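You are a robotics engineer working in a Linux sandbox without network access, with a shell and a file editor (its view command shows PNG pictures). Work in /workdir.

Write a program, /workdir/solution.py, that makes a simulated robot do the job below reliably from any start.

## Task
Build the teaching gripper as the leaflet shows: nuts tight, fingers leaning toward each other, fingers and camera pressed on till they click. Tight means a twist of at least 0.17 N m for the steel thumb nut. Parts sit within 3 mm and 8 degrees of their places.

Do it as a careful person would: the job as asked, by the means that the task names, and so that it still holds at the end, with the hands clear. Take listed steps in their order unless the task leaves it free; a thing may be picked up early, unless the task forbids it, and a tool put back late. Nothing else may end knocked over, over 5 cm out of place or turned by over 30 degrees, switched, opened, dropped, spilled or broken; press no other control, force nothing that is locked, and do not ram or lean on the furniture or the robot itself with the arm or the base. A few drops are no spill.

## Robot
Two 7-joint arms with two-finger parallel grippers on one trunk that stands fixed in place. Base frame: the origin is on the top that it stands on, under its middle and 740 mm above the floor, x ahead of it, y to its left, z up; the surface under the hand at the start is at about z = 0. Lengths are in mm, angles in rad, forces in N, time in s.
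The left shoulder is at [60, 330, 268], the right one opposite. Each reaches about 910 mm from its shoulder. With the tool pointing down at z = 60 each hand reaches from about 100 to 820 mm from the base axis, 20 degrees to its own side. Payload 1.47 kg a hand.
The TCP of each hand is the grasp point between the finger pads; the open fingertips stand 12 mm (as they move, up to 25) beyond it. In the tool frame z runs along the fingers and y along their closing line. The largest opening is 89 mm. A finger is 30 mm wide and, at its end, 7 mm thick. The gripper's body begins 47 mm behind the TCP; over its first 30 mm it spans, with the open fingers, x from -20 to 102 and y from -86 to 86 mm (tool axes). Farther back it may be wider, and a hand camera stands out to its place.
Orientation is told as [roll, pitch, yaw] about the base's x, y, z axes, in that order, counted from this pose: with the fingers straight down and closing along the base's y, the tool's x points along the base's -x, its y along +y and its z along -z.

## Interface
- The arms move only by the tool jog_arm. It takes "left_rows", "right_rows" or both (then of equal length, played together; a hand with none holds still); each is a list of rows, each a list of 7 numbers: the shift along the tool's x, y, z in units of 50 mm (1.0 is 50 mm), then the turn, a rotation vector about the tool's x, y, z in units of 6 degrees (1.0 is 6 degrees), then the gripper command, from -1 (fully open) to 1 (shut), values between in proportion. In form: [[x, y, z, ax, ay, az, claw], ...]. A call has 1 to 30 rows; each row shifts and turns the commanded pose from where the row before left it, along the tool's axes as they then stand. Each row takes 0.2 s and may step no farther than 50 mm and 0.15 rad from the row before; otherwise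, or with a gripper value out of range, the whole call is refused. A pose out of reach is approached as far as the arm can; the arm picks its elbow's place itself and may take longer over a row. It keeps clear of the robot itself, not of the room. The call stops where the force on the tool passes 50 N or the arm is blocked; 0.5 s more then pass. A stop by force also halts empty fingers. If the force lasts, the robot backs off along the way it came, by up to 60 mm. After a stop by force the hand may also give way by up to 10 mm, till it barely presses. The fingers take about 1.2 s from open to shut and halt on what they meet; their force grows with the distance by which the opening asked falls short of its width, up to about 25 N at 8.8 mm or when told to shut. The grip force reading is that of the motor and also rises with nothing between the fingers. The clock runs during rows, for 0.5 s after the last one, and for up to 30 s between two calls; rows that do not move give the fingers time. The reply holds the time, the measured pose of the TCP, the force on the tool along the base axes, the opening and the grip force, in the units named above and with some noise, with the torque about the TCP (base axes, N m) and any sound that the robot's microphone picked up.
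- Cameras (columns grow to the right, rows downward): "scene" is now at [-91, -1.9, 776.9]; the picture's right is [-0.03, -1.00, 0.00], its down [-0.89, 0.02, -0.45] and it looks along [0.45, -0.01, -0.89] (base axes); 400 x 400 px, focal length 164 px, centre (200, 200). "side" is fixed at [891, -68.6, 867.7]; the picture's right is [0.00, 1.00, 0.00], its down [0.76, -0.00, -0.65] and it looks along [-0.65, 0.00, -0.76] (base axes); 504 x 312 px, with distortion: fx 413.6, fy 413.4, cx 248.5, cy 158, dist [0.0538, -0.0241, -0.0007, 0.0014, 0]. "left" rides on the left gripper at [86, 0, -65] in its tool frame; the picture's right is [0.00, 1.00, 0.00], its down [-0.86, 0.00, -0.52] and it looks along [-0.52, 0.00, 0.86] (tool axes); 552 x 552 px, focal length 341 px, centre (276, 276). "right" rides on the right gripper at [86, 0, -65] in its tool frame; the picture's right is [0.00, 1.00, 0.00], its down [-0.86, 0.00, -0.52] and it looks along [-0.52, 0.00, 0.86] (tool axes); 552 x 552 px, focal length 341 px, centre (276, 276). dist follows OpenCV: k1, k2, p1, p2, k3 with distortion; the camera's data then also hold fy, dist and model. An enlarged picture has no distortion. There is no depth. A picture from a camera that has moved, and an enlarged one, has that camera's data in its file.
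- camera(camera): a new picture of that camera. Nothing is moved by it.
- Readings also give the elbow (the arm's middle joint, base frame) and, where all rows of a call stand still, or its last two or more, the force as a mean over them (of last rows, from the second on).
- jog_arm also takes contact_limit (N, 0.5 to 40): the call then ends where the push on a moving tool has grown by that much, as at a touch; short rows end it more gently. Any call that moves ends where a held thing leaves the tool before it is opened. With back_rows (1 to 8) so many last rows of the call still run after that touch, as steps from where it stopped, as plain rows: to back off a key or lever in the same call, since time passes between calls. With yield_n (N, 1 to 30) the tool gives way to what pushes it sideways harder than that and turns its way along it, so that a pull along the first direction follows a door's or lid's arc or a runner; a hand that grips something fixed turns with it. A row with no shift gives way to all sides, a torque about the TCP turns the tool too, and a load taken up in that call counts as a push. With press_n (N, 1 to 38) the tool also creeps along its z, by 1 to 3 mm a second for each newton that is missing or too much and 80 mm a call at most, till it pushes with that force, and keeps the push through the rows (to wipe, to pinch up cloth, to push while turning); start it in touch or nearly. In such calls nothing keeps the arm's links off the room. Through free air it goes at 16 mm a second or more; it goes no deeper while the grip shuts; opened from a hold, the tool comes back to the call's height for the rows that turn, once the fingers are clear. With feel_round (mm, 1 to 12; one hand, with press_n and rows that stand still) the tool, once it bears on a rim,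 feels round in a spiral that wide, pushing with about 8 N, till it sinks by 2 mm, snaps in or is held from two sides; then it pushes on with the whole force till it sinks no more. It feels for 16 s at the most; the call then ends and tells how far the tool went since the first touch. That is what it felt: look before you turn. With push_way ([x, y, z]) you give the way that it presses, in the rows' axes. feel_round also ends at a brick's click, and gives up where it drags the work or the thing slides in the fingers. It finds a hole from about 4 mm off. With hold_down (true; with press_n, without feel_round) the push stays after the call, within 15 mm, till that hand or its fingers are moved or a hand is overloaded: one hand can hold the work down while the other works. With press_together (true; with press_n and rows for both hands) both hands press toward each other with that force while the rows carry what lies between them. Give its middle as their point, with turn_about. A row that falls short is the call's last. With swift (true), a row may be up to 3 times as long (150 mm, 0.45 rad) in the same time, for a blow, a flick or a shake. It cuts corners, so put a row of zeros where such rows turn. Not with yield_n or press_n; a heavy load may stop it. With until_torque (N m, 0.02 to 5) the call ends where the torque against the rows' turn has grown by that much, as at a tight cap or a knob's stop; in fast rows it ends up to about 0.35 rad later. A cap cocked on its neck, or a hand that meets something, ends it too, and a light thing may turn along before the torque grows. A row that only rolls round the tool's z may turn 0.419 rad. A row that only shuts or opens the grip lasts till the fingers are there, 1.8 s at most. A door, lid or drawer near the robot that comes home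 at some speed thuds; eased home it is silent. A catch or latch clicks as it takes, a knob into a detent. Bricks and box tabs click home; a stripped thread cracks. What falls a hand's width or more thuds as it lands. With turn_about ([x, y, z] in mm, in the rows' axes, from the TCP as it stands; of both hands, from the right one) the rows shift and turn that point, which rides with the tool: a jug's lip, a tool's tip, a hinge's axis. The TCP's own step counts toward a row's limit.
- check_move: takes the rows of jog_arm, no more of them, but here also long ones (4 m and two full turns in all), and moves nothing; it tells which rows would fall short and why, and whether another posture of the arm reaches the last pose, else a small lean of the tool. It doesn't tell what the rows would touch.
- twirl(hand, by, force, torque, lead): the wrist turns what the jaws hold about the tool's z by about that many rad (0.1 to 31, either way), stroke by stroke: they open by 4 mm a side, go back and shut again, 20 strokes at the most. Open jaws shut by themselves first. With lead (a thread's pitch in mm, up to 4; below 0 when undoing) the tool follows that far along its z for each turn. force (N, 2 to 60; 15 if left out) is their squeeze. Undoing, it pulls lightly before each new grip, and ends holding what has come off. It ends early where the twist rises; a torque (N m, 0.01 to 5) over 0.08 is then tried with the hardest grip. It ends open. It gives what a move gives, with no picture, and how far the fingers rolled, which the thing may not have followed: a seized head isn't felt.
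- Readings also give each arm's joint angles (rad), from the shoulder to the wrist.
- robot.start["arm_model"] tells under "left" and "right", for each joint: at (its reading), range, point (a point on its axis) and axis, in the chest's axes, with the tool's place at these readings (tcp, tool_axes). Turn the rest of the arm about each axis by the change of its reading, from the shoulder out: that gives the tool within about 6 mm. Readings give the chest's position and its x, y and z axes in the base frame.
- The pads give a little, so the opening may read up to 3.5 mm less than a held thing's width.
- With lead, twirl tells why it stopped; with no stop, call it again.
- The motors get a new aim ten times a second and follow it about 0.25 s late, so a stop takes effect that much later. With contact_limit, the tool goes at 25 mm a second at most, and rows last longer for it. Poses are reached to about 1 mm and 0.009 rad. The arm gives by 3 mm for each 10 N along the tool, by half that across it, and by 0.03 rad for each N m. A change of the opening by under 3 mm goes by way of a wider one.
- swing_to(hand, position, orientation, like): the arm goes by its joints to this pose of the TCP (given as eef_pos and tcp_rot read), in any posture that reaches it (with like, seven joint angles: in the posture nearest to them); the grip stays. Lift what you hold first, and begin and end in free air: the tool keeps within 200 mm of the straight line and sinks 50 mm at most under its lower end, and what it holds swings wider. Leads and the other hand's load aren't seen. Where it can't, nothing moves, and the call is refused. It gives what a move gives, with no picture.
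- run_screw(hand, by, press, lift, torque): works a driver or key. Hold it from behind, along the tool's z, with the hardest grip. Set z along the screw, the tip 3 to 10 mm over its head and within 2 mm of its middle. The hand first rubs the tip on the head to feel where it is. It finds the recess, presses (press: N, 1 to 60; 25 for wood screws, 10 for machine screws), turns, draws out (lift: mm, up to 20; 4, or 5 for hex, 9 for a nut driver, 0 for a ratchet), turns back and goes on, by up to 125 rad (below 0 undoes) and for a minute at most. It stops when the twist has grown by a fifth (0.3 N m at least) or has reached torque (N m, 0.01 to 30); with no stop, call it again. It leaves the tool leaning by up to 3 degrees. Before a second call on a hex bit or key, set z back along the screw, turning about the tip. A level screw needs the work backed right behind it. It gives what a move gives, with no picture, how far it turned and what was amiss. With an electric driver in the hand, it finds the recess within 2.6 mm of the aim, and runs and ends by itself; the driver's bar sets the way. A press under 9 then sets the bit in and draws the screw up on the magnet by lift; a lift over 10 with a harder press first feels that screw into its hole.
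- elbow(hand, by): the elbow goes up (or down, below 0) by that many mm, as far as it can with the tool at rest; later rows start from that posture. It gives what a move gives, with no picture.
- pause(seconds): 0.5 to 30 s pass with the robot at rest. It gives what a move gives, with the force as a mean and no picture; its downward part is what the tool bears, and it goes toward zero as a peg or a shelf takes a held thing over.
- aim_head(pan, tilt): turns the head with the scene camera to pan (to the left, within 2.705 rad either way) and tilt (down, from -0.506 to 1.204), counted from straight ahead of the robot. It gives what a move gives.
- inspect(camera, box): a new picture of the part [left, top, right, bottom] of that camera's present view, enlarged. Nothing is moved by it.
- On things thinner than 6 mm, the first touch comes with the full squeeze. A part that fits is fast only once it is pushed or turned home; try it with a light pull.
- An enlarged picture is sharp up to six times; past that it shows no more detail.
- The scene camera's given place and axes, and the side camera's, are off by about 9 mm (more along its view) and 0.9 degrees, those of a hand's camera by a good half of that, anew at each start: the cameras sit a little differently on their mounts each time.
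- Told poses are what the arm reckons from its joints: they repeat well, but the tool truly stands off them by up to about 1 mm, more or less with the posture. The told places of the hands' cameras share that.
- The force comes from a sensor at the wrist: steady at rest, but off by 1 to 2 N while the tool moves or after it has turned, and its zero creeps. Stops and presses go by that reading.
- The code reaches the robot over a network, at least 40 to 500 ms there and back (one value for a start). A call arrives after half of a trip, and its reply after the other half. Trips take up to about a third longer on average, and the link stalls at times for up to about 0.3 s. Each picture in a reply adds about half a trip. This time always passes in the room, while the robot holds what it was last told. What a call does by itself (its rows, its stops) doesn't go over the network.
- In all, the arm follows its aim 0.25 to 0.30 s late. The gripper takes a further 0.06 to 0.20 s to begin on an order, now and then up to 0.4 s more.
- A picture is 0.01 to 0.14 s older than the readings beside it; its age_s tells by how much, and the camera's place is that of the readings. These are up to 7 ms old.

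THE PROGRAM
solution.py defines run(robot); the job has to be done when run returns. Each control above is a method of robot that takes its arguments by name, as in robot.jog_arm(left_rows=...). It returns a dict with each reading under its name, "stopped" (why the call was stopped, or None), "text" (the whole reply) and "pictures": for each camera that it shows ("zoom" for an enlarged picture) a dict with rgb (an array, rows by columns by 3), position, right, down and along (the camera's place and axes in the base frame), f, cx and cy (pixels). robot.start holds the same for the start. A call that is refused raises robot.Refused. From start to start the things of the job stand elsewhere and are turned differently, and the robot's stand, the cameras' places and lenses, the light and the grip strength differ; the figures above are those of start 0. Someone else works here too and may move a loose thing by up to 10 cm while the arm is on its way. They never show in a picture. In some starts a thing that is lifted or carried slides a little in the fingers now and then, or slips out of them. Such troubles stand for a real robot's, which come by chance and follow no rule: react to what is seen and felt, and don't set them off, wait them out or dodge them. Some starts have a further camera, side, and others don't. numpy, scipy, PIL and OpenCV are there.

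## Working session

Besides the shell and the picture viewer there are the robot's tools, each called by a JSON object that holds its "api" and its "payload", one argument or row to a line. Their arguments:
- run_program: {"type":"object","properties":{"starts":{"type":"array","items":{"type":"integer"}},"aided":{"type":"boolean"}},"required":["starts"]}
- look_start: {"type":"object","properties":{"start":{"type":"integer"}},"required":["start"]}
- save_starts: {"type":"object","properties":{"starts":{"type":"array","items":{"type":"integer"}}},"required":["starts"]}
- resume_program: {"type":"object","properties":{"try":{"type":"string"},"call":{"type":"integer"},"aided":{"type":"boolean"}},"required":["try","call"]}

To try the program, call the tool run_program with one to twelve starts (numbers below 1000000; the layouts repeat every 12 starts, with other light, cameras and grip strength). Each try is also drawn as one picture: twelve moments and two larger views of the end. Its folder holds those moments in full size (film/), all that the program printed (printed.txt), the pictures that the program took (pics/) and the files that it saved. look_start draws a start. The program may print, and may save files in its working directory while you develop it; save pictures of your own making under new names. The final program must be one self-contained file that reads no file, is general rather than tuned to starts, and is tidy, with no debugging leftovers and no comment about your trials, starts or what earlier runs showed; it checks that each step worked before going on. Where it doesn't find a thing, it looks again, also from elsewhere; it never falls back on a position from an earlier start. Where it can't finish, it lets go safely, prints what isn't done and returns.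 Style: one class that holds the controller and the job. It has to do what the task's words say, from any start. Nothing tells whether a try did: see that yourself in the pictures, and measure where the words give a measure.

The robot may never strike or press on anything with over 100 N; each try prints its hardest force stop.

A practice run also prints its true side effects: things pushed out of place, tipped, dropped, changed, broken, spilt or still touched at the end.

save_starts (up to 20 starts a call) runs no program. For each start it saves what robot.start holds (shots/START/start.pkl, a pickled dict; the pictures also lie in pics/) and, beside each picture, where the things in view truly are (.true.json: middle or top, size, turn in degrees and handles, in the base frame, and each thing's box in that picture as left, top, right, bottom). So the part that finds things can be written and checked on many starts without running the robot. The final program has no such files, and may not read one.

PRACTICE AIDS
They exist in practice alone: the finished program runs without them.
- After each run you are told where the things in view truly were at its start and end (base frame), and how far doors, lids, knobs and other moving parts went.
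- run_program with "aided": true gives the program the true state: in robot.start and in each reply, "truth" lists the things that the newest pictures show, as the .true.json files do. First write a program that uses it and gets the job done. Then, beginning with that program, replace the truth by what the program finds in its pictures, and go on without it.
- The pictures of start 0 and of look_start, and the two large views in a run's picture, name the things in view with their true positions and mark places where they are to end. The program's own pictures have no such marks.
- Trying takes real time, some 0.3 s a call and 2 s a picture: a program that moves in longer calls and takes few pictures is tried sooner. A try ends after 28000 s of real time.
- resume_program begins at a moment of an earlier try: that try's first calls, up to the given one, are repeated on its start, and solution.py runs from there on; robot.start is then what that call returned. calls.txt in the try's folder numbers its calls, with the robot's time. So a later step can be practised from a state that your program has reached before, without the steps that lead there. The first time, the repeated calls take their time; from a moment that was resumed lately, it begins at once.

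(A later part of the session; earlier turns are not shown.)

{"api": "run_program", "payload": {
  "starts": [46,52,53,54,55,56,57,59,60,61,62,63],
  "aided": true
}}

```text
start 46: the program ran to its end; ended at 2088 s after 606 calls; force stops 0; side effects: none; picture: runs/019_start46/film.png
truly, at the start (base frame, mm): brass pinion middle [161.0, 143.0, 6.0], turned -114.0 degrees; toothed rack middle [236.0, 333.0, 20.0], turned -51.0 degrees; toothed rack middle [350.0, 280.0, 20.0], turned -128.0 degrees; spacer middle [219.0, -189.0, 7.0], turned -78.0 degrees; spacer middle [352.0, -116.0, 7.0], turned -86.0 degrees; spacer middle [392.0, -79.0, 7.0], turned -80.0 degrees; spacer middle [255.0, -227.0, 7.0], turned -82.0 degrees; slotted cover middle [439.0, -302.0, 19.0], turned -97.0 degrees; rubber tip middle [220.0, -79.0, 12.0], turned -57.0 degrees; rubber tip middle [282.0, -130.0, 12.0], turned -70.0 degrees; steel thumb nut middle [322.0, -209.0, 8.0], turned -105.0 degrees; steel thumb nut middle [160.0, -353.0, 8.0], turned -125.0 degrees; steel thumb nut middle [234.0, -304.0, 8.0], turned -73.0 degrees; steel thumb nut middle [316.0, -273.0, 8.0], turned -86.0 degrees; gripper finger middle [429.0, 203.0, 34.0], turned -78.0 degrees; gripper finger middle [341.0, 149.0, 34.0], turned -90.0 degrees
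truly, at the end (base frame, mm): brass pinion middle [330.0, 0.0, 51.0], turned -89.0 degrees; toothed rack middle [343.0, 14.0, 65.0], turned 90.0 degrees; toothed rack middle [317.0, -14.0, 65.0], turned -90.0 degrees; spacer middle [303.0, -93.0, 51.0], turned -177.0 degrees; spacer middle [303.0, 93.0, 51.0], turned 79.0 degrees; spacer middle [357.0, 92.0, 51.0], turned 23.0 degrees; spacer middle [357.0, -93.0, 51.0], turned -142.0 degrees; slotted cover middle [330.0, 0.0, 60.0], turned -90.0 degrees; rubber tip middle [331.0, -37.0, 133.0], turned 90.0 degrees; rubber tip middle [331.0, 37.0, 133.0], turned 89.0 degrees; steel thumb nut middle [303.0, -93.0, 71.0], turned -82.0 degrees; steel thumb nut middle [303.0, 93.0, 71.0], turned -129.0 degrees; steel thumb nut middle [357.0, -93.0, 71.0], turned -138.0 degrees; steel thumb nut middle [357.0, 93.0, 71.0], turned -64.0 degrees; gripper finger middle [330.0, 46.0, 105.0], turned 90.0 degrees; gripper finger middle [331.0, -46.0, 105.0], turned -90.0 degrees
undone: []
built 17 t 2087.9 calls 606 cpu 247

start 52: the program ran to its end; ended at 2034 s after 589 calls; force stops 0; side effects: none; picture: runs/019_start52/film.png
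truly, at the start (base frame, mm): brass pinion middle [223.0, 102.0, 6.0], turned -57.0 degrees; toothed rack middle [221.0, 266.0, 20.0], turned -87.0 degrees; toothed rack middle [295.0, 281.0, 20.0], turned -78.0 degrees; spacer middle [161.0, -172.0, 7.0], turned -108.0 degrees; spacer middle [85.0, -94.0, 7.0], turned -92.0 degrees; spacer middle [390.0, -38.0, 7.0], turned -91.0 degrees; spacer middle [269.0, -262.0, 7.0], turned -82.0 degrees; slotted cover middle [437.0, -306.0, 19.0], turned -98.0 degrees; rubber tip middle [167.0, -3.0, 12.0], turned -56.0 degrees; rubber tip middle [259.0, -66.0, 12.0], turned -110.0 degrees; steel thumb nut middle [199.0, -287.0, 8.0], turned -74.0 degrees; steel thumb nut middle [140.0, -239.0, 8.0], turned -92.0 degrees; steel thumb nut middle [349.0, -256.0, 8.0], turned -76.0 degrees; steel thumb nut middle [349.0, -316.0, 8.0], turned -85.0 degrees; gripper finger middle [435.0, 66.0, 34.0], turned -77.0 degrees; gripper finger middle [434.0, 201.0, 34.0], turned -119.0 degrees
truly, at the end (base frame, mm): brass pinion middle [330.0, 0.0, 51.0], turned -62.0 degrees; toothed rack middle [343.0, 14.0, 65.0], turned 90.0 degrees; toothed rack middle [317.0, -14.0, 65.0], turned -90.0 degrees; spacer middle [357.0, 94.0, 51.0], turned -78.0 degrees; spacer middle [357.0, -93.0, 51.0], turned 154.0 degrees; spacer middle [304.0, 93.0, 51.0], turned 79.0 degrees; spacer middle [303.0, -93.0, 51.0], turned 176.0 degrees; slotted cover middle [330.0, 0.0, 60.0], turned -90.0 degrees; rubber tip middle [330.0, -37.0, 133.0], turned -90.0 degrees; rubber tip middle [330.0, 36.0, 133.0], turned 90.0 degrees; steel thumb nut middle [357.0, 93.0, 71.0], turned -79.0 degrees; steel thumb nut middle [303.0, -93.0, 71.0], turned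 -127.0 degrees; steel thumb nut middle [303.0, 93.0, 71.0], turned -74.0 degrees; steel thumb nut middle [357.0, -93.0, 71.0], turned -68.0 degrees; gripper finger middle [330.0, -46.0, 105.0], turned -90.0 degrees; gripper finger middle [330.0, 46.0, 105.0], turned 90.0 degrees
undone: []
built 17 t 2034.1 calls 589 cpu 298

start 53: the program ran to its end; ended at 1909 s after 593 calls; force stops 0; side effects: none; picture: runs/019_start53/film.png
truly, at the start (base frame, mm): brass pinion middle [238.0, 195.0, 6.0], turned -123.0 degrees; toothed rack middle [143.0, 227.0, 20.0], turned -113.0 degrees; toothed rack middle [256.0, 290.0, 20.0], turned -123.0 degrees; spacer middle [237.0, -149.0, 7.0], turned -117.0 degrees; spacer middle [322.0, -229.0, 7.0], turned -81.0 degrees; spacer middle [276.0, -165.0, 7.0], turned -73.0 degrees; spacer middle [258.0, -231.0, 7.0], turned -61.0 degrees; slotted cover middle [407.0, -277.0, 19.0], turned -98.0 degrees; rubber tip middle [164.0, 24.0, 12.0], turned -66.0 degrees; rubber tip middle [215.0, 6.0, 12.0], turned -113.0 degrees; steel thumb nut middle [157.0, -240.0, 8.0], turned -84.0 degrees; steel thumb nut middle [194.0, -374.0, 8.0], turned -108.0 degrees; steel thumb nut middle [265.0, -278.0, 8.0], turned -72.0 degrees; steel thumb nut middle [294.0, -381.0, 8.0], turned -64.0 degrees; gripper finger middle [351.0, 258.0, 34.0], turned -62.0 degrees; gripper finger middle [494.0, 220.0, 34.0], turned -114.0 degrees
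truly, at the end (base frame, mm): brass pinion middle [330.0, 0.0, 51.0], turned 141.0 degrees; toothed rack middle [343.0, 14.0, 65.0], turned 89.0 degrees; toothed rack middle [317.0, -14.0, 65.0], turned -90.0 degrees; spacer middle [303.0, 93.0, 51.0], turned -64.0 degrees; spacer middle [358.0, -93.0, 51.0], turned -130.0 degrees; spacer middle [357.0, 92.0, 51.0], turned -166.0 degrees; spacer middle [303.0, -93.0, 51.0], turned -178.0 degrees; slotted cover middle [331.0, -1.0, 60.0], turned -90.0 degrees; rubber tip middle [330.0, 36.0, 133.0], turned -90.0 degrees; rubber tip middle [331.0, -37.0, 133.0], turned 90.0 degrees; steel thumb nut middle [357.0, -93.0, 71.0], turned 163.0 degrees; steel thumb nut middle [357.0, 93.0, 71.0], turned -125.0 degrees; steel thumb nut middle [303.0, 93.0, 71.0], turned -62.0 degrees; steel thumb nut middle [303.0, -93.0, 71.0], turned -6.0 degrees; gripper finger middle [330.0, -46.0, 105.0], turned -90.0 degrees; gripper finger middle [330.0, 46.0, 105.0], turned 90.0 degrees
undone: []
built 17 t 1908.5 calls 593 cpu 215

start 54: the program ran to its end; ended at 1921 s after 602 calls; force stops 0; side effects: none; picture: runs/019_start54/film.png
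truly, at the start (base frame, mm): brass pinion middle [166.0, 142.0, 6.0], turned -101.0 degrees; toothed rack middle [168.0, 297.0, 20.0], turned -75.0 degrees; toothed rack middle [289.0, 293.0, 20.0], turned -77.0 degrees; spacer middle [126.0, -85.0, 7.0], turned -61.0 degrees; spacer middle [224.0, -178.0, 7.0], turned -115.0 degrees; spacer middle [286.0, -114.0, 7.0], turned -77.0 degrees; spacer middle [264.0, -187.0, 7.0], turned -86.0 degrees; slotted cover middle [406.0, -328.0, 19.0], turned -83.0 degrees; rubber tip middle [228.0, -58.0, 12.0], turned -82.0 degrees; rubber tip middle [217.0, 82.0, 12.0], turned -106.0 degrees; steel thumb nut middle [124.0, -159.0, 8.0], turned -96.0 degrees; steel thumb nut middle [140.0, -211.0, 8.0], turned -118.0 degrees; steel thumb nut middle [326.0, -166.0, 8.0], turned -118.0 degrees; steel thumb nut middle [284.0, -316.0, 8.0], turned -71.0 degrees; gripper finger middle [444.0, 175.0, 34.0], turned -115.0 degrees; gripper finger middle [501.0, 266.0, 34.0], turned -59.0 degrees
truly, at the end (base frame, mm): brass pinion middle [330.0, 0.0, 51.0], turned -63.0 degrees; toothed rack middle [343.0, 14.0, 65.0], turned 90.0 degrees; toothed rack middle [317.0, -15.0, 65.0], turned -90.0 degrees; spacer middle [357.0, 93.0, 51.0], turned -67.0 degrees; spacer middle [356.0, -93.0, 51.0], turned -69.0 degrees; spacer middle [303.0, 93.0, 51.0], turned 112.0 degrees; spacer middle [303.0, -93.0, 51.0], turned -25.0 degrees; slotted cover middle [330.0, 0.0, 60.0], turned 90.0 degrees; rubber tip middle [330.0, -37.0, 133.0], turned 90.0 degrees; rubber tip middle [331.0, 37.0, 133.0], turned 91.0 degrees; steel thumb nut middle [303.0, -93.0, 71.0], turned 139.0 degrees; steel thumb nut middle [357.0, -93.0, 71.0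], turned -154.0 degrees; steel thumb nut middle [357.0, 93.0, 71.0], turned 10.0 degrees; steel thumb nut middle [303.0, 93.0, 71.0], turned -62.0 degrees; gripper finger middle [330.0, -47.0, 105.0], turned -90.0 degrees; gripper finger middle [330.0, 46.0, 105.0], turned 90.0 degrees
undone: []
built 17 t 1920.6 calls 602 cpu 236

start 55: the program ran to its end; ended at 2029 s after 605 calls; force stops 1, the hardest at 62 N; side effects: none; picture: runs/019_start55/film.png
truly, at the start (base frame, mm): brass pinion middle [241.0, 160.0, 6.0], turned -89.0 degrees; toothed rack middle [157.0, 198.0, 20.0], turned -82.0 degrees; toothed rack middle [340.0, 264.0, 20.0], turned -103.0 degrees; spacer middle [130.0, -119.0, 7.0], turned -86.0 degrees; spacer middle [334.0, -241.0, 7.0], turned -101.0 degrees; spacer middle [283.0, -149.0, 7.0], turned -84.0 degrees; spacer middle [195.0, -148.0, 7.0], turned -98.0 degrees; slotted cover middle [413.0, -252.0, 19.0], turned -93.0 degrees; rubber tip middle [225.0, -56.0, 12.0], turned -93.0 degrees; rubber tip middle [261.0, 11.0, 12.0], turned -94.0 degrees; steel thumb nut middle [141.0, -192.0, 8.0], turned -82.0 degrees; steel thumb nut middle [149.0, -348.0, 8.0], turned -75.0 degrees; steel thumb nut middle [270.0, -282.0, 8.0], turned -105.0 degrees; steel thumb nut middle [193.0, -280.0, 8.0], turned -54.0 degrees; gripper finger middle [465.0, 61.0, 34.0], turned -111.0 degrees; gripper finger middle [450.0, 198.0, 34.0], turned -79.0 degrees
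truly, at the end (base frame, mm): brass pinion middle [330.0, 0.0, 51.0], turned -38.0 degrees; toothed rack middle [317.0, -14.0, 65.0], turned -90.0 degrees; toothed rack middle [343.0, 14.0, 65.0], turned 90.0 degrees; spacer middle [303.0, -93.0, 51.0], turned 110.0 degrees; spacer middle [358.0, -93.0, 51.0], turned -141.0 degrees; spacer middle [357.0, 93.0, 51.0], turned 177.0 degrees; spacer middle [303.0, 93.0, 51.0], turned -52.0 degrees; slotted cover middle [330.0, 0.0, 60.0], turned -90.0 degrees; rubber tip middle [331.0, -38.0, 133.0], turned 91.0 degrees; rubber tip middle [331.0, 37.0, 133.0], turned 90.0 degrees; steel thumb nut middle [303.0, -93.0, 71.0], turned -131.0 degrees; steel thumb nut middle [303.0, 93.0, 71.0], turned -81.0 degrees; steel thumb nut middle [357.0, 93.0, 71.0], turned -109.0 degrees; steel thumb nut middle [357.0, -93.0, 71.0], turned -72.0 degrees; gripper finger middle [330.0, -46.0, 105.0], turned -90.0 degrees; gripper finger middle [331.0, 46.0, 105.0], turned 90.0 degrees
undone: []
built 17 t 2028.9 calls 605 cpu 243

start 56: the program ran to its end; ended at 2274 s after 598 calls; force stops 0; side effects: none; picture: runs/019_start56/film.png
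truly, at the start (base frame, mm): brass pinion middle [295.0, 75.0, 6.0], turned -114.0 degrees; toothed rack middle [100.0, 175.0, 20.0], turned -115.0 degrees; toothed rack middle [279.0, 206.0, 20.0], turned -107.0 degrees; spacer middle [164.0, -202.0, 7.0], turned -69.0 degrees; spacer middle [280.0, -234.0, 7.0], turned -98.0 degrees; spacer middle [109.0, -126.0, 7.0], turned -117.0 degrees; spacer middle [159.0, -266.0, 7.0], turned -62.0 degrees; slotted cover middle [439.0, -342.0, 19.0], turned -108.0 degrees; rubber tip middle [214.0, -95.0, 12.0], turned -68.0 degrees; rubber tip middle [202.0, 73.0, 12.0], turned -78.0 degrees; steel thumb nut middle [328.0, -259.0, 8.0], turned -60.0 degrees; steel thumb nut middle [326.0, -435.0, 8.0], turned -115.0 degrees; steel thumb nut middle [222.0, -339.0, 8.0], turned -74.0 degrees; steel thumb nut middle [265.0, -285.0, 8.0], turned -111.0 degrees; gripper finger middle [383.0, 150.0, 34.0], turned -109.0 degrees; gripper finger middle [342.0, 267.0, 34.0], turned -92.0 degrees
truly, at the end (base frame, mm): brass pinion middle [280.0, -50.0, 51.0], turned -89.0 degrees; toothed rack middle [293.0, -37.0, 65.0], turned 90.0 degrees; toothed rack middle [267.0, -64.0, 65.0], turned -90.0 degrees; spacer middle [253.0, 43.0, 51.0], turned 171.0 degrees; spacer middle [308.0, 43.0, 51.0], turned 143.0 degrees; spacer middle [253.0, -142.0, 51.0], turned -92.0 degrees; spacer middle [308.0, -143.0, 51.0], turned -155.0 degrees; slotted cover middle [280.0, -50.0, 60.0], turned -90.0 degrees; rubber tip middle [280.0, -13.0, 133.0], turned -90.0 degrees; rubber tip middle [280.0, -87.0, 133.0], turned 90.0 degrees; steel thumb nut middle [307.0, 43.0, 71.0], turned -40.0 degrees; steel thumb nut middle [307.0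, -143.0, 71.0], turned -93.0 degrees; steel thumb nut middle [253.0, -143.0, 71.0], turned -60.0 degrees; steel thumb nut middle [253.0, 43.0, 71.0], turned -118.0 degrees; gripper finger middle [280.0, -96.0, 105.0], turned -90.0 degrees; gripper finger middle [280.0, -5.0, 105.0], turned 90.0 degrees
undone: []
built 17 t 2273.7 calls 598 cpu 283

start 57: the program ran to its end; ended at 1960 s after 637 calls; force stops 0; side effects: none; picture: runs/019_start57/film.png
truly, at the start (base frame, mm): brass pinion middle [160.0, 59.0, 6.0], turned -84.0 degrees; toothed rack middle [151.0, 246.0, 20.0], turned -82.0 degrees; toothed rack middle [340.0, 260.0, 20.0], turned -115.0 degrees; spacer middle [117.0, -92.0, 7.0], turned -126.0 degrees; spacer middle [185.0, -147.0, 7.0], turned -92.0 degrees; spacer middle [163.0, -43.0, 7.0], turned -101.0 degrees; spacer middle [386.0, -174.0, 7.0], turned -129.0 degrees; slotted cover middle [525.0, -286.0, 19.0], turned -85.0 degrees; rubber tip middle [262.0, 34.0, 12.0], turned -121.0 degrees; rubber tip middle [227.0, 105.0, 12.0], turned -132.0 degrees; steel thumb nut middle [204.0, -296.0, 8.0], turned -95.0 degrees; steel thumb nut middle [191.0, -343.0, 8.0], turned -107.0 degrees; steel thumb nut middle [398.0, -273.0, 8.0], turned -73.0 degrees; steel thumb nut middle [402.0, -355.0, 8.0], turned -126.0 degrees; gripper finger middle [387.0, 174.0, 34.0], turned -47.0 degrees; gripper finger middle [425.0, 265.0, 34.0], turned -106.0 degrees
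truly, at the end (base frame, mm): brass pinion middle [330.0, 0.0, 51.0], turned -36.0 degrees; toothed rack middle [343.0, 14.0, 65.0], turned 90.0 degrees; toothed rack middle [317.0, -14.0, 65.0], turned -90.0 degrees; spacer middle [303.0, -93.0, 51.0], turned -110.0 degrees; spacer middle [357.0, -93.0, 51.0], turned -79.0 degrees; spacer middle [303.0, 93.0, 51.0], turned -82.0 degrees; spacer middle [357.0, 92.0, 51.0], turned 112.0 degrees; slotted cover middle [330.0, 0.0, 60.0], turned -90.0 degrees; rubber tip middle [331.0, 37.0, 133.0], turned 90.0 degrees; rubber tip middle [330.0, -37.0, 133.0], turned 90.0 degrees; steel thumb nut middle [303.0, 93.0, 71.0], turned -72.0 degrees; steel thumb nut middle [357.0, 93.0, 71.0], turned -142.0 degrees; steel thumb nut middle [303.0, -93.0, 71.0], turned -97.0 degrees; steel thumb nut middle [357.0, -93.0, 71.0], turned -110.0 degrees; gripper finger middle [330.0, -46.0, 105.0], turned -90.0 degrees; gripper finger middle [331.0, 46.0, 105.0], turned 90.0 degrees
undone: []
built 17 t 1960.1 calls 637 cpu 230

start 59: the program ran to its end; ended at 2084 s after 594 calls; force stops 0; side effects: none; picture: runs/019_start59/film.png
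truly, at the start (base frame, mm): brass pinion middle [224.0, 180.0, 6.0], turned -74.0 degrees; toothed rack middle [162.0, 278.0, 20.0], turned -79.0 degrees; toothed rack middle [359.0, 324.0, 20.0], turned -70.0 degrees; spacer middle [177.0, -144.0, 7.0], turned -107.0 degrees; spacer middle [274.0, -127.0, 7.0], turned -107.0 degrees; spacer middle [196.0, -47.0, 7.0], turned -118.0 degrees; spacer middle [381.0, -231.0, 7.0], turned -85.0 degrees; slotted cover middle [539.0, -239.0, 19.0], turned -60.0 degrees; rubber tip middle [310.0, 120.0, 12.0], turned -72.0 degrees; rubber tip middle [235.0, 31.0, 12.0], turned -96.0 degrees; steel thumb nut middle [377.0, -158.0, 8.0], turned -79.0 degrees; steel thumb nut middle [323.0, -259.0, 8.0], turned -84.0 degrees; steel thumb nut middle [318.0, -386.0, 8.0], turned -98.0 degrees; gripper finger middle [429.0, 141.0, 34.0], turned -66.0 degrees; gripper finger middle [426.0, 198.0, 34.0], turned -81.0 degrees; wrist camera middle [370.0, 203.0, 15.0], turned -28.0 degrees
truly, at the end (base frame, mm): brass pinion middle [330.0, -1.0, 51.0], turned -171.0 degrees; toothed rack middle [343.0, 12.0, 65.0], turned 90.0 degrees; toothed rack middle [317.0, -14.0, 65.0], turned -90.0 degrees; spacer middle [303.0, -93.0, 51.0], turned 103.0 degrees; spacer middle [303.0, 93.0, 51.0], turned -73.0 degrees; spacer middle [357.0, 93.0, 51.0], turned 75.0 degrees; spacer middle [357.0, -93.0, 51.0], turned -112.0 degrees; slotted cover middle [330.0, 1.0, 60.0], turned 90.0 degrees; rubber tip middle [329.0, 36.0, 133.0], turned 90.0 degrees; rubber tip middle [330.0, -36.0, 133.0], turned 90.0 degrees; steel thumb nut middle [303.0, 93.0, 71.0], turned -84.0 degrees; steel thumb nut middle [357.0, -93.0, 71.0], turned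 -33.0 degrees; steel thumb nut middle [357.0, 93.0, 71.0], turned -38.0 degrees; gripper finger middle [329.0, -46.0, 105.0], turned -90.0 degrees; gripper finger middle [330.0, 44.0, 105.0], turned 90.0 degrees; wrist camera middle [402.0, 0.0, 60.0], turned -90.0 degrees
undone: []
built 17 t 2083.6 calls 594 cpu 212

start 60: the program ran to its end; ended at 2050 s after 597 calls; force stops 0; side effects: none; picture: runs/019_start60/film.png
truly, at the start (base frame, mm): brass pinion middle [236.0, 118.0, 6.0], turned -108.0 degrees; toothed rack middle [250.0, 276.0, 20.0], turned -101.0 degrees; toothed rack middle [337.0, 283.0, 20.0], turned -75.0 degrees; spacer middle [219.0, -90.0, 7.0], turned -117.0 degrees; spacer middle [120.0, -188.0, 7.0], turned -117.0 degrees; spacer middle [397.0, -123.0, 7.0], turned -89.0 degrees; spacer middle [207.0, -229.0, 7.0], turned -99.0 degrees; slotted cover middle [469.0, -313.0, 19.0], turned -93.0 degrees; rubber tip middle [263.0, 14.0, 12.0], turned -63.0 degrees; rubber tip middle [210.0, 5.0, 12.0], turned -77.0 degrees; steel thumb nut middle [187.0, -294.0, 8.0], turned -122.0 degrees; steel thumb nut middle [194.0, -372.0, 8.0], turned -90.0 degrees; steel thumb nut middle [318.0, -266.0, 8.0], turned -79.0 degrees; steel thumb nut middle [275.0, -332.0, 8.0], turned -117.0 degrees; gripper finger middle [370.0, 154.0, 34.0], turned -64.0 degrees; gripper finger middle [415.0, 276.0, 34.0], turned -88.0 degrees
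truly, at the end (base frame, mm): brass pinion middle [330.0, -1.0, 51.0], turned -65.0 degrees; toothed rack middle [343.0, 14.0, 65.0], turned 90.0 degrees; toothed rack middle [317.0, -14.0, 65.0], turned -90.0 degrees; spacer middle [357.0, 93.0, 51.0], turned 66.0 degrees; spacer middle [302.0, -93.0, 51.0], turned -124.0 degrees; spacer middle [303.0, 94.0, 51.0], turned 26.0 degrees; spacer middle [357.0, -94.0, 51.0], turned -147.0 degrees; slotted cover middle [330.0, 0.0, 60.0], turned -90.0 degrees; rubber tip middle [331.0, 37.0, 133.0], turned -90.0 degrees; rubber tip middle [331.0, -37.0, 133.0], turned 90.0 degrees; steel thumb nut middle [357.0, 93.0, 71.0], turned -169.0 degrees; steel thumb nut middle [357.0, -93.0, 71.0], turned -69.0 degrees; steel thumb nut middle [303.0, -93.0, 71.0], turned -54.0 degrees; steel thumb nut middle [303.0, 93.0, 71.0], turned -98.0 degrees; gripper finger middle [330.0, 46.0, 105.0], turned 90.0 degrees; gripper finger middle [330.0, -46.0, 105.0], turned -90.0 degrees
undone: []
built 17 t 2050.3 calls 597 cpu 224

start 61: the program ran to its end; ended at 1896 s after 587 calls; force stops 0; side effects: none; picture: runs/019_start61/film.png
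truly, at the start (base frame, mm): brass pinion middle [279.0, 158.0, 6.0], turned -103.0 degrees; toothed rack middle [206.0, 316.0, 20.0], turned -83.0 degrees; toothed rack middle [275.0, 247.0, 20.0], turned -89.0 degrees; spacer middle [100.0, -42.0, 7.0], turned -95.0 degrees; spacer middle [219.0, -187.0, 7.0], turned -77.0 degrees; spacer middle [174.0, -150.0, 7.0], turned -122.0 degrees; spacer middle [294.0, -217.0, 7.0], turned -109.0 degrees; slotted cover middle [421.0, -212.0, 19.0], turned -83.0 degrees; rubber tip middle [186.0, -77.0, 12.0], turned -74.0 degrees; rubber tip middle [241.0, -61.0, 12.0], turned -66.0 degrees; steel thumb nut middle [333.0, -174.0, 8.0], turned -126.0 degrees; steel thumb nut middle [275.0, -284.0, 8.0], turned -76.0 degrees; gripper finger middle [459.0, 124.0, 34.0], turned -96.0 degrees; gripper finger middle [389.0, 290.0, 34.0], turned -108.0 degrees; wrist camera middle [343.0, 215.0, 15.0], turned -9.0 degrees; leaflet middle [624.0, 33.0, 133.0], turned -93.0 degrees
truly, at the end (base frame, mm): brass pinion middle [330.0, 0.0, 51.0], turned -166.0 degrees; toothed rack middle [343.0, 14.0, 65.0], turned 90.0 degrees; toothed rack middle [317.0, -14.0, 65.0], turned -90.0 degrees; spacer middle [303.0, 94.0, 51.0], turned -38.0 degrees; spacer middle [357.0, -93.0, 51.0], turned -117.0 degrees; spacer middle [357.0, 93.0, 51.0], turned -89.0 degrees; spacer middle [303.0, -93.0, 51.0], turned -43.0 degrees; slotted cover middle [330.0, 0.0, 60.0], turned -90.0 degrees; rubber tip middle [331.0, -37.0, 133.0], turned -89.0 degrees; rubber tip middle [330.0, 37.0, 133.0], turned 90.0 degrees; steel thumb nut middle [303.0, 93.0, 71.0], turned -75.0 degrees; steel thumb nut middle [357.0, 93.0, 71.0], turned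 -70.0 degrees; gripper finger middle [330.0, -46.0, 105.0], turned -90.0 degrees; gripper finger middle [330.0, 46.0, 105.0], turned 90.0 degrees; wrist camera middle [402.0, 0.0, 60.0], turned -90.0 degrees
undone: []
built 17 t 1895.5 calls 587 cpu 225

start 62: the program ran to its end; ended at 2108 s after 624 calls; force stops 0; side effects: none; picture: runs/019_start62/film.png
truly, at the start (base frame, mm): brass pinion middle [277.0, 185.0, 6.0], turned -110.0 degrees; toothed rack middle [256.0, 327.0, 20.0], turned -74.0 degrees; toothed rack middle [365.0, 291.0, 20.0], turned -83.0 degrees; spacer middle [118.0, -107.0, 7.0], turned -72.0 degrees; spacer middle [271.0, -131.0, 7.0], turned -114.0 degrees; spacer middle [235.0, -181.0, 7.0], turned -74.0 degrees; spacer middle [215.0, -146.0, 7.0], turned -103.0 degrees; slotted cover middle [508.0, -280.0, 19.0], turned -111.0 degrees; rubber tip middle [230.0, 96.0, 12.0], turned -71.0 degrees; rubber tip middle [203.0, 13.0, 12.0], turned -67.0 degrees; steel thumb nut middle [213.0, -317.0, 8.0], turned -121.0 degrees; steel thumb nut middle [252.0, -395.0, 8.0], turned -68.0 degrees; steel thumb nut middle [361.0, -277.0, 8.0], turned -100.0 degrees; steel thumb nut middle [334.0, -339.0, 8.0], turned -77.0 degrees; gripper finger middle [313.0, 117.0, 34.0], turned -86.0 degrees; gripper finger middle [426.0, 275.0, 34.0], turned -116.0 degrees
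truly, at the end (base frame, mm): brass pinion middle [330.0, 0.0, 51.0], turned 13.0 degrees; toothed rack middle [317.0, -14.0, 65.0], turned -90.0 degrees; toothed rack middle [343.0, 13.0, 65.0], turned 90.0 degrees; spacer middle [357.0, -93.0, 51.0], turned 6.0 degrees; spacer middle [303.0, 94.0, 51.0], turned -79.0 degrees; spacer middle [303.0, -93.0, 51.0], turned -168.0 degrees; spacer middle [357.0, 92.0, 51.0], turned -109.0 degrees; slotted cover middle [330.0, 0.0, 60.0], turned -90.0 degrees; rubber tip middle [330.0, -38.0, 133.0], turned 90.0 degrees; rubber tip middle [331.0, 37.0, 133.0], turned 90.0 degrees; steel thumb nut middle [357.0, -93.0, 71.0], turned -172.0 degrees; steel thumb nut middle [303.0, -93.0, 71.0], turned -51.0 degrees; steel thumb nut middle [357.0, 93.0, 71.0], turned -55.0 degrees; steel thumb nut middle [303.0, 93.0, 71.0], turned -49.0 degrees; gripper finger middle [330.0, 45.0, 105.0], turned 90.0 degrees; gripper finger middle [330.0, -47.0, 105.0], turned -90.0 degrees
undone: []
built 17 t 2108.2 calls 624 cpu 246

start 63: the program ran to its end; ended at 2667 s after 890 calls; force stops 0; side effects: none; picture: runs/019_start63/film.png
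truly, at the start (base frame, mm): brass pinion middle [354.0, 125.0, 6.0], turned -106.0 degrees; toothed rack middle [222.0, 185.0, 20.0], turned -64.0 degrees; toothed rack middle [365.0, 263.0, 20.0], turned -86.0 degrees; spacer middle [316.0, -244.0, 7.0], turned -57.0 degrees; spacer middle [176.0, -126.0, 7.0], turned -105.0 degrees; spacer middle [157.0, -48.0, 7.0], turned -117.0 degrees; spacer middle [308.0, -168.0, 7.0], turned -63.0 degrees; slotted cover middle [453.0, -287.0, 19.0], turned -76.0 degrees; rubber tip middle [265.0, 54.0, 12.0], turned -77.0 degrees; rubber tip middle [247.0, 95.0, 12.0], turned -125.0 degrees; steel thumb nut middle [181.0, -293.0, 8.0], turned -63.0 degrees; steel thumb nut middle [237.0, -267.0, 8.0], turned -62.0 degrees; steel thumb nut middle [277.0, -326.0, 8.0], turned -88.0 degrees; steel thumb nut middle [258.0, -384.0, 8.0], turned -79.0 degrees; gripper finger middle [497.0, 181.0, 34.0], turned -90.0 degrees; gripper finger middle [498.0, 283.0, 34.0], turned -103.0 degrees
truly, at the end (base frame, mm): brass pinion middle [330.0, 0.0, 51.0], turned 143.0 degrees; toothed rack middle [317.0, -14.0, 65.0], turned -90.0 degrees; toothed rack middle [343.0, 15.0, 65.0], turned 90.0 degrees; spacer middle [303.0, -93.0, 51.0], turned 19.0 degrees; spacer middle [358.0, 93.0, 51.0], turned -113.0 degrees; spacer middle [357.0, -94.0, 51.0], turned -89.0 degrees; spacer middle [304.0, 93.0, 51.0], turned 64.0 degrees; slotted cover middle [330.0, 0.0, 60.0], turned 90.0 degrees; rubber tip middle [265.0, 54.0, 12.0], turned -77.0 degrees; rubber tip middle [247.0, 95.0, 12.0], turned -125.0 degrees; steel thumb nut middle [112.0, -348.0, 8.0], turned -64.0 degrees; steel thumb nut middle [303.0, -93.0, 71.0],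 turned -7.0 degrees; steel thumb nut middle [357.0, 93.0, 71.0], turned -67.0 degrees; steel thumb nut middle [357.0, -93.0, 71.0], turned -25.0 degrees; gripper finger middle [497.0, 181.0, 34.0], turned -90.0 degrees; gripper finger middle [498.0, 283.0, 34.0], turned -103.0 degrees
undone: ['nut 4', 'finger 1', 'finger 2', 'tip 1', 'tip 2', 'camera']
built 11 t 2666.4 calls 890 cpu 351
```

```bash
cd /workdir/dev; ls; python an.py '019*' 200 | head -120
```

```text
a.txt
an.py
b.txt
cal.pkl
ed.py
fit_base.py
fit_jaw.py
fit_parts.py
fv.py
he0_left.npy
he0_right.npy
lib.py
mini.py
mk.py
old1
old2
old3
old4
p1_geo.py
p2_shapes.py
p3_vis.py
p4_arm.py
p5_plan.py
p6_job.py
pfit.py
sc.py
sec.sh
sheet.py
st.py
st2.py
t.py
t_bound.py
t_cal.py
t_cal2.py
t_chain.py
t_col.py
t_det.py
t_p.py
t_plan.py
t_tum.py
wrap.py
x_cal.py
x_chk.py
x_col.py
x_collect.py
x_drop.py
x_rack.py
x_scatter.py
== 019_start46 feel: rack2
    posture x3
   cover@270 FIT56:measure_seat sc0.00 seen0.00 mv0.0
== 019_start52 feel: rack2
    posture x3
   pinion@71 FIT15:pick sc0.02 seen1.00 mv0.3; pick!; bring! x2
== 019_start53 feel: spacer4
    posture x2
   rack2@137 FIT32:held_fit sc0.48 seen0.84 mv0.1
   nut1@305 posture
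== 019_start54 feel: spacer1 spacer2 spacer3
    posture x2
   rack1@97 FIT20:pick sc0.02 seen0.98 mv0.6; pick!; bring! x2; feel
   rack2@134 FIT33:held_fit sc0.45 seen0.84 mv0.1
== 019_start55 feel: spacer4
    posture x2
   spacer1@153 STOP#176row 5 : the force on the tool passed its limit at 62 N (the readings a
   spacer2@179 search#184; bring!
   cover@272 FIT56:measure_seat sc0.00 seen0.00 mv0.0
== 019_start56 feel: rack2 spacer3 spacer4 nut1
    outofreach#29; posture x2
   pinion@76 FIT15:pick sc0.04 seen1.00 mv0.9; pick!; bring! x2
== 019_start57 feel: spacer2 spacer4
    posture x2
   tip2@532 FIT106:held_fit sc0.96 seen0.71 mv14.2; set_down#551; posture; place!; bring!
== 019_start59 feel: spacer1 spacer4 tip2
    posture x2
   rack2@133 FIT32:held_fit sc0.48 seen0.84 mv0.0
== 019_start60 feel: rack2 spacer1 spacer2 spacer3
    posture x3
   cover@263 FIT56:measure_seat sc0.00 seen0.00 mv0.0
   tip1@500 FIT96:pick sc0.03 seen1.00 mv1.5; pick!; bring! x2
== 019_start61 feel: rack2 spacer2
    posture x2
== 019_start62 feel: spacer1
    posture x2
   pinion@72 pick!; bring! x2
   rack2@140 pick!; bring!
== 019_start63 feel: spacer2 spacer3 spacer4
    posture x2
   rack2@126 FIT29:sight sc0.00 seen0.00 mv0.0
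   nut1@299 FIT60:pick sc0.07 seen1.00 mv0.5; pick!; bring! x2; search#309; look_about! x11; search!
   nut4@585 search#585; look_about! x20; search! x2; search#736; FIT79:find_tumbled sc0.00 seen0.00 mv0.0; FIT80:find_tumbled sc0.00 seen0.00 mv0.0; FIT81:find_tumbled sc0.00 seen0.00 mv0.0; FIT82:find_tumbled sc
```

```bash
cd /workdir/dev; ls ../runs/019_start55 | head -30; cat sec.sh; ./sec.sh 019_start55 "spacer 1" "spacer 3" 260 | head -90
```

```text
calls.txt
film
film.png
fit_001_calibrate_other.pkl
fit_002_calibrate_other.pkl
fit_003_calibrate_other.pkl
fit_004_calibrate_other.pkl
fit_005_calibrate_other.pkl
fit_006_calibrate_other.pkl
fit_007_calibrate_other.pkl
fit_008_calibrate_other.pkl
fit_009_calibrate_other.pkl
fit_010_calibrate_other.pkl
fit_011_calibrate_other.pkl
fit_012_calibrate_other.pkl
fit_013_calibrate_other.pkl
fit_014_calibrate_other.pkl
fit_015_pick_pinion.pkl
fit_016_pick_pinion.pkl
fit_017_measure_seat_base.pkl
fit_018_held_fit_pinion.pkl
fit_019_sight_pinion.pkl
fit_020_pick_rack.pkl
fit_021_pick_rack.pkl
fit_022_sight_pinion.pkl
fit_023_measure_seat_base.pkl
fit_024_held_fit_rack.pkl
fit_025_held_fit_rack.pkl
fit_026_sight_rack.pkl
fit_027_pick_rack.pkl
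#!/bin/bash
# sec.sh run "start regex" "end regex" [width]
sed -E 's/(left|right) joints allow a turn about the tool.s z of: \[[^]]*\]//; s/jog_arm (left|right)_rows=/j/' /workdir/runs/$1/log.txt | awk -v a="$2" -v b="$3" '$0~a{p=1; print; next} p&&$0~b{p=0} p' | grep -v "inspect\|>travel\|>review\|>still\|>park\|camera camera" | sed 's/^ *//' | cut -c1-${4:-220}
>do_step spacer 1
>bring spacer 1 0
>fetch spacer 1 0
>plan (spacer, [333.3 -242.3 -0.4 -0.0 -0.0 -12.2]) spacer 1 {left,right}
<plan (Plan(2.4 right g[-0.0 0.0 -14.9 180.0 0.0 180.0] w16 pick[333.3 -242.3 27.5 0.0 0.0 -162.2] place[356.9 -92.7 72.6 -0.0 0.0 150.0]), True) cpu 6
>face (spacer, [333.3 -242.3 -0.4 -0.0 -0.0 -12.2]) 210.31 [333.3 -242.3 27.5 0.0 0.0 -162.2]
#155 j30 t394 [334.0, -243.4, 122.8] [   0.2   -0.2 -162.1] F[0.4, 0.2, 0.2] M[-0.06, 0.03, 0.0] op 24.1 gf 0.1 
#156 j5 t396 [333.5, -243.2, 117.8] [   0.2   -0.2 -162.1] F[0.5, 0.0, 0.4] M[-0.03, 0.05, 0.01] op 24.1 gf 0.0 
<face True 
>plan (spacer, [333.2 -241.0 -0.3 -0.0 0.0 2.9]) spacer 1 (right)
<plan (Plan(2.4 right g[-0.0 0.0 -14.9 180.0 0.0 180.0] w16 pick[333.2 -241.0 27.6 0.0 -0.0 -162.1] place[356.9 -92.7 72.6 -0.0 0.0 150.0]), True) cpu 4
>pick (spacer, [333.2 -241.0 -0.3 -0.0 0.0 2.9]) Plan(2.4 right g[-0.0 0.0 -14.9 180.0 0.0 180.0] w16 pick[333.2 -241.0 27.6 0.0 -0.0 -162.1] place[356.9 -92.7 72.6 -0.0 0.0 150.0]) view
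#158 j3 t404 [333.6, -243.1, 117.9] [   0.2   -0.2 -162.1] F[0.24, 0.15, 0.32] M[-0.06, 0.0, 0.0] op 26.1 gf 0.1 
#160 j19 t408 [333.7, -240.7, 83.3] [  -0.1    0.5 -162.1] F[0.45, 0.14, 0.17] M[-0.06, 0.04, -0.01] op 26.1 gf 0.0 
truth [('spacer', [334.0, -241.0, 7.0], -101.0, 0)]
FIT34 pick spacer Fit([333.0 -241.1 -0.9 -0.0 0.0 7.5] sc 0.94 seen 1.00 n 95) moved [-0.13 -0.12 -0.67] [-0.01  0.03  4.66]
FIT35 pick spacer Fit([333.0 -241.1 -1.0 -0.0 0.0 3.7] sc 0.94 seen 1.00 n 191) moved [-0.18 -0.11 -0.7 ] [-0.    0.03  0.82]
#162 j2 t410 [333.0, -242.1, 66.7] [   0.2   -0.3 -162.1] F[0.5, 0.0, 0.4] M[-0.03, 0.06, 0.0] op 26.1 gf 0.0 
#163 j10 contact_limit=8 t413 [332.4, -242.1, 27.3] [   0.2   -0.3 -162.1] F[-0.3, 0.0, -0.1] M[0.01, -0.05, 0.0] op 26.1 gf 0.1 
#164 j3 t415 [332.4, -242.1, 27.3] [   0.2   -0.3 -162.1] F[-0.1, -0.16, 0.01] M[0.02, -0.02, 0.0] op 15.1 gf 26.6 
#165 j16 contact_limit=15 t419 [332.8, -241.7, 88.9] [   0.2   -0.3 -162.1] F[0.1, 0.2, -0.4] M[-0.04, 0.01, -0.01] op 15.1 gf 25.9 
#166 j2 t420 [332.7, -241.7, 88.8] [   0.2   -0.3 -162.1] F[0.08, 0.15, -0.31] M[-0.03, 0.03, -0.01] op 15.1 gf 26.1 
<pick True 
<fetch Plan(2.4 right g[-0.0 0.0 -14.9 180.0 0.0 180.0] w16 pick[333.2 -241.0 27.6 0.0 -0.0 -162.1] place[356.9 -92.7 72.6 -0.0 0.0 150.0]) cpu 13
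>place spacer 1 Plan(2.4 right g[-0.0 0.0 -14.9 180.0 0.0 180.0] w16 pick[333.2 -241.0 27.6 0.0 -0.0 -162.1] place[356.9 -92.7 72.6 -0.0 0.0 150.0])
#168 j30 t427 [357.1, -93.1, 125.2] [ -0.4   0.  149.8] F[0.07, -0.1, -0.41] M[0.04, -0.01, -0.01] op 15.1 gf 25.8 
#169 j3 t428 [357.1, -93.1, 125.2] [ -0.4   0.  149.8] F[-0.05, -0.18, -0.44] M[0.03, -0.01, 0.0] op 15.1 gf 26.1 
#170 j2 t429 [357.1, -93.1, 125.3] [ -0.4   0.  149.8] F[-0.09, -0.15, -0.37] M[0.01, -0.01, -0.01] op 15.1 gf 26.0 
>measure_seat spacer 1
truth [('spacer', [358.0, -94.0, 104.0], -148.0, 1)]
FIT36 measure_seat base Fit([329.6 0.6 44.8 -0.0 -0.0 -0.0] sc 0.74 seen 0.27 n 325) moved [-0.31  0.27  0.05] [-0.01 -0.02 -0.01]
<measure_seat [356.6 -92.5 44.8 -0.0 -0.0 -0.0] 
>measure_held
truth [('spacer', [358.0, -94.0, 105.0], -139.0, 0)]
FIT37 held_fit spacer Fit([-0.5 0.0 -27.9 0.1 -0.4 165.0] sc 0.94 seen 0.66 n 54) moved [0.37 0.02 0.28] [ 0.05  0.44 -0.  ]
>settle [356.3 -92.3 106.1 -0.1 -0.4 150.0]
#174 j5 contact_limit=10 t432 [356.6, -92.5, 106.6] [  0.3  -0.3 149.8] F[0.2, -0.3, 0.3] M[0.04, 0.04, 0.0] op 15.1 gf 26.0 
>insert spacer 1 [356.3 -92.3 72.8 -0.1 -0.4 150.0]
#175 j20 contact_limit=5 t435 [356.6, -92.3, 85.3] [  0.3  -0.3 149.8] F[-0.5, 0.4, 0.2] M[-0.02, -0.01, -0.01] op 15.1 gf 25.7   STOP:row 12 : touch
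#176 j5 press_n=10 feel_round=3 push_way=[0.01, -0.0, 1.0] t439 [356.7, -92.2, 70.4] [  0.3   0.  150.1] F[-1.18, -0.18, 8.31] M[-0.06, 0.01, 0.0] op 14.8 gf 26.1 the right tool went since the first touch: [0.0, 0.1, -14.9] | stops so far: 1, the hardest at 62
<insert True 
>release spacer 1 [356.3 -92.3 72.8 -0.1 -0.4 150.0]
>let_go
#177 j3 t441 [356.8, -92.1, 70.4] [  0.3  -0.1 150.1] F[-0.62, -0.32, 1.59] M[-0.04, -0.02, -0.02] op 24.1 gf 0.1 stops so far: 1, the hardest at 62 N
#178 j6 t443 [357.2, -91.4, 145.5] [  0.2   0.  150.1] F[-0.2, 0.4, 0.2] M[-0.05, -0.02, -0.01] op 24.1 gf 0.0 stops so far: 1, the hardest at 62 N
>confirm spacer 1 0.00
truth [('spacer', [358.0, -93.0, 52.0], -141.0, 0)]
FIT38 sight spacer Fit([357.1 -92.3 44.5 0.0 -0.1 0.0] sc 0.85 seen 0.58 n 54) moved [ 0.23  0.44 -0.21] [ 0.02 -0.04  0.06]
<confirm True 
<place True 
<bring True cpu 13
<do_step True cpu 13
>do_step spacer 2
>bring spacer 2 0
>fetch spacer 2 0
>plan (spacer, [129.2 -120.3 -0.4 0.0 -0.0 2.0]) spacer 2 {left,right}
<plan (Plan(3.8 right g[-5.6 0.0 -18.8 180.0 15.0 180.0] w16 pick[126.6 -125.2 31.4 0.0 -15.0 -118.0] place[301.4 -98.1 76.5 0.0 -15.0 -105.0]), True) cpu 11
>face (spacer, [129.2 -120.3 -0.4 0.0 -0.0 2.0]) 210.31 [126.6 -125.2 31.4 0.0 -15.0 -118.0]
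#181 j30 t462 [131.2, -115.3, 144.2] [   0.1   -7.9 -117.9] F[-0.23, 0.28, -0.27] M[-0.03, -0.05, 0.01] op 24.1 gf 0.0 stops so far: 1, the hardest at 62 N
#182 j3 t463 [131.2, -115.4, 144.2] [   0.1   -7.9 -117.9] F[-0.13, 0.35, -0.11] M[-0.05, -0.02, 0.0] op 24.1 gf 0.0 stops so far: 1, the hardest at 62 N
#183 elbow by=34.30925312842834 t465 [131.2, -115.5, 143.9] [   0.1   -7.9 -117.9] F[0.0, 0.2, -0.4] M[-0.04, 0.0, -0.01] op 24.1 gf 0.0 stops so far: 1, the hardest at 62 N
<face True 
>search spacer [ 129.23 -120.27    6.09]
>look_about spacer [ 129.23 -120.27    6.09]
>face (spacer, [129.2 -120.3 6.1 0.0 0.0 0.0]) 290 unlike=()
#186 j14 t470 [150.8, -81.8, 221.1] [  -0.1   -8.3 -120.2] F[0.03, 0.16, 0.08] M[-0.03, -0.02, -0.01] op 24.1 gf 0.0 stops so far: 1, the hardest at 62 N
<face True 
<look_about True 
<search True 
LOOSE [('spacer', 195, -148), ('spacer', 284, -149), ('nut', 141, -192), ('nut', 193, -279), ('nut', 270, -281), ('finger', 450, 198), ('finger', 466, 61), ('cover', 421, -255), ('camera', 383, 108), ('tip', 226, -56), ('tip', 261, 10), ('spacer', 130, -119), 
<fetch None cpu 15
<bring False cpu 15
>bring spacer 2 0
>fetch spacer 2 0
>plan (spacer, [129.5 -119.2 -0.2 -0.0 -0.0 1.4]) spacer 2 {left,right}
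<plan (Plan(4.0 right g[-6.3 0.0 30.1 0.0 -15.0 0.0] w16 pick[131.0 -113.0 29.9 0.0 -15.0 -103.6] place[302.9 -99.0 74.8 -0.0 -15.0 90.0]), True) cpu 11
>face (spacer, [129.5 -119.2 -0.2 -0.0 -0.0 1.4]) 210.31 [131.0 -113.0 29.9 0.0 -15.0 -103.6]
#189 j15 t488 [133.4, -114.0, 144.8] [   0.    -8.  -133.4] F[0.04, 0.51, -0.09] M[-0.04, 0.01, 0.0] op 24.1 gf 0.0 stops so far: 1, the hardest at 62 N
<face True 
>plan (spacer, [129.3 -119.1 -0.2 -0.0 0.0 4.8]) spacer 2 (right)
<plan (Plan(4.0 right g[-6.3 0.0 30.1 0.0 -15.0 0.0] w16 pick[132.0 -113.4 29.8 -0.0 -15.0 -115.2] place[302.9 -99.0 74.8 -0.0 -15.0 90.0]), True) cpu 7
>pick (spacer, [129.3 -119.1 -0.2 -0.0 0.0 4.8]) Plan(4.0 right g[-6.3 0.0 30.1 0.0 -15.0 0.0] w16 pick[132.0 -113.4 29.8 -0.0 -15.0 -115.2] place[302.9 -99.0 74.8 -0.0 -15.0 90.0]) view
#191 j3 t498 [133.3, -114.0, 144.7] [  -0.1   -8.  -133.8] F[0.08, 0.18, -0.12] M[-0.01, 0.03, -0.01] op 25.5 gf 0.0 stops so far: 1, the hardest at 62 N
#193 j16 t503 [137.2, -100.7, 82.7] [   0.1  -14.8 -115.1] F[0.07, 0.03, 0.08] M[0.01, 0.01, -0.01] op 25.5 gf 0.1 stops so far: 1, the hardest at 62 N
truth [('spacer', [130.0, -119.0, 7.0], -86.0, 0)]
FIT39 pick spacer Fit([128.8 -120.1 -1.0 -0.0 0.0 7.2] sc 0.96 seen 1.00 n 96) moved [-0.59 -0.99 -0.73] [-0.02  0.01  2.4 ]
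FIT40 pick spacer Fit([129.1 -119.3 -0.3 -0.0 0.0 6.7] sc 0.91 seen 1.00 n 192) moved [-0.23 -0.22 -0.07] [0.   0.01 1.91]
#195 j2 t504 [136.9, -104.6, 68.5] [   0.2  -14.8 -115.1] F[-0.1, 0.1, 0.1] M[-0.02, -0.01, 0.0] op 25.5 gf 0.1 stops so far: 1, the hardest at 62 N
#196 j9 contact_limit=8 t507 [132.5, -114.1, 29.7] [   0.1  -14.8 -115.1] F[0.1, 0.0, 0.0] M[0.01, 0.02, 0.0] op 25.5 gf 0.1 stops so far: 1, the hardest at 62 N
#197 j3 t508 [132.5, -114.0, 29.7] [   0.1  -14.8 -115.1] F[0.18, -0.02, 0.04] M[-0.01, 0.03, 0.0] op 15.1 gf 25.8 stops so far: 1, the hardest at 62 N
```

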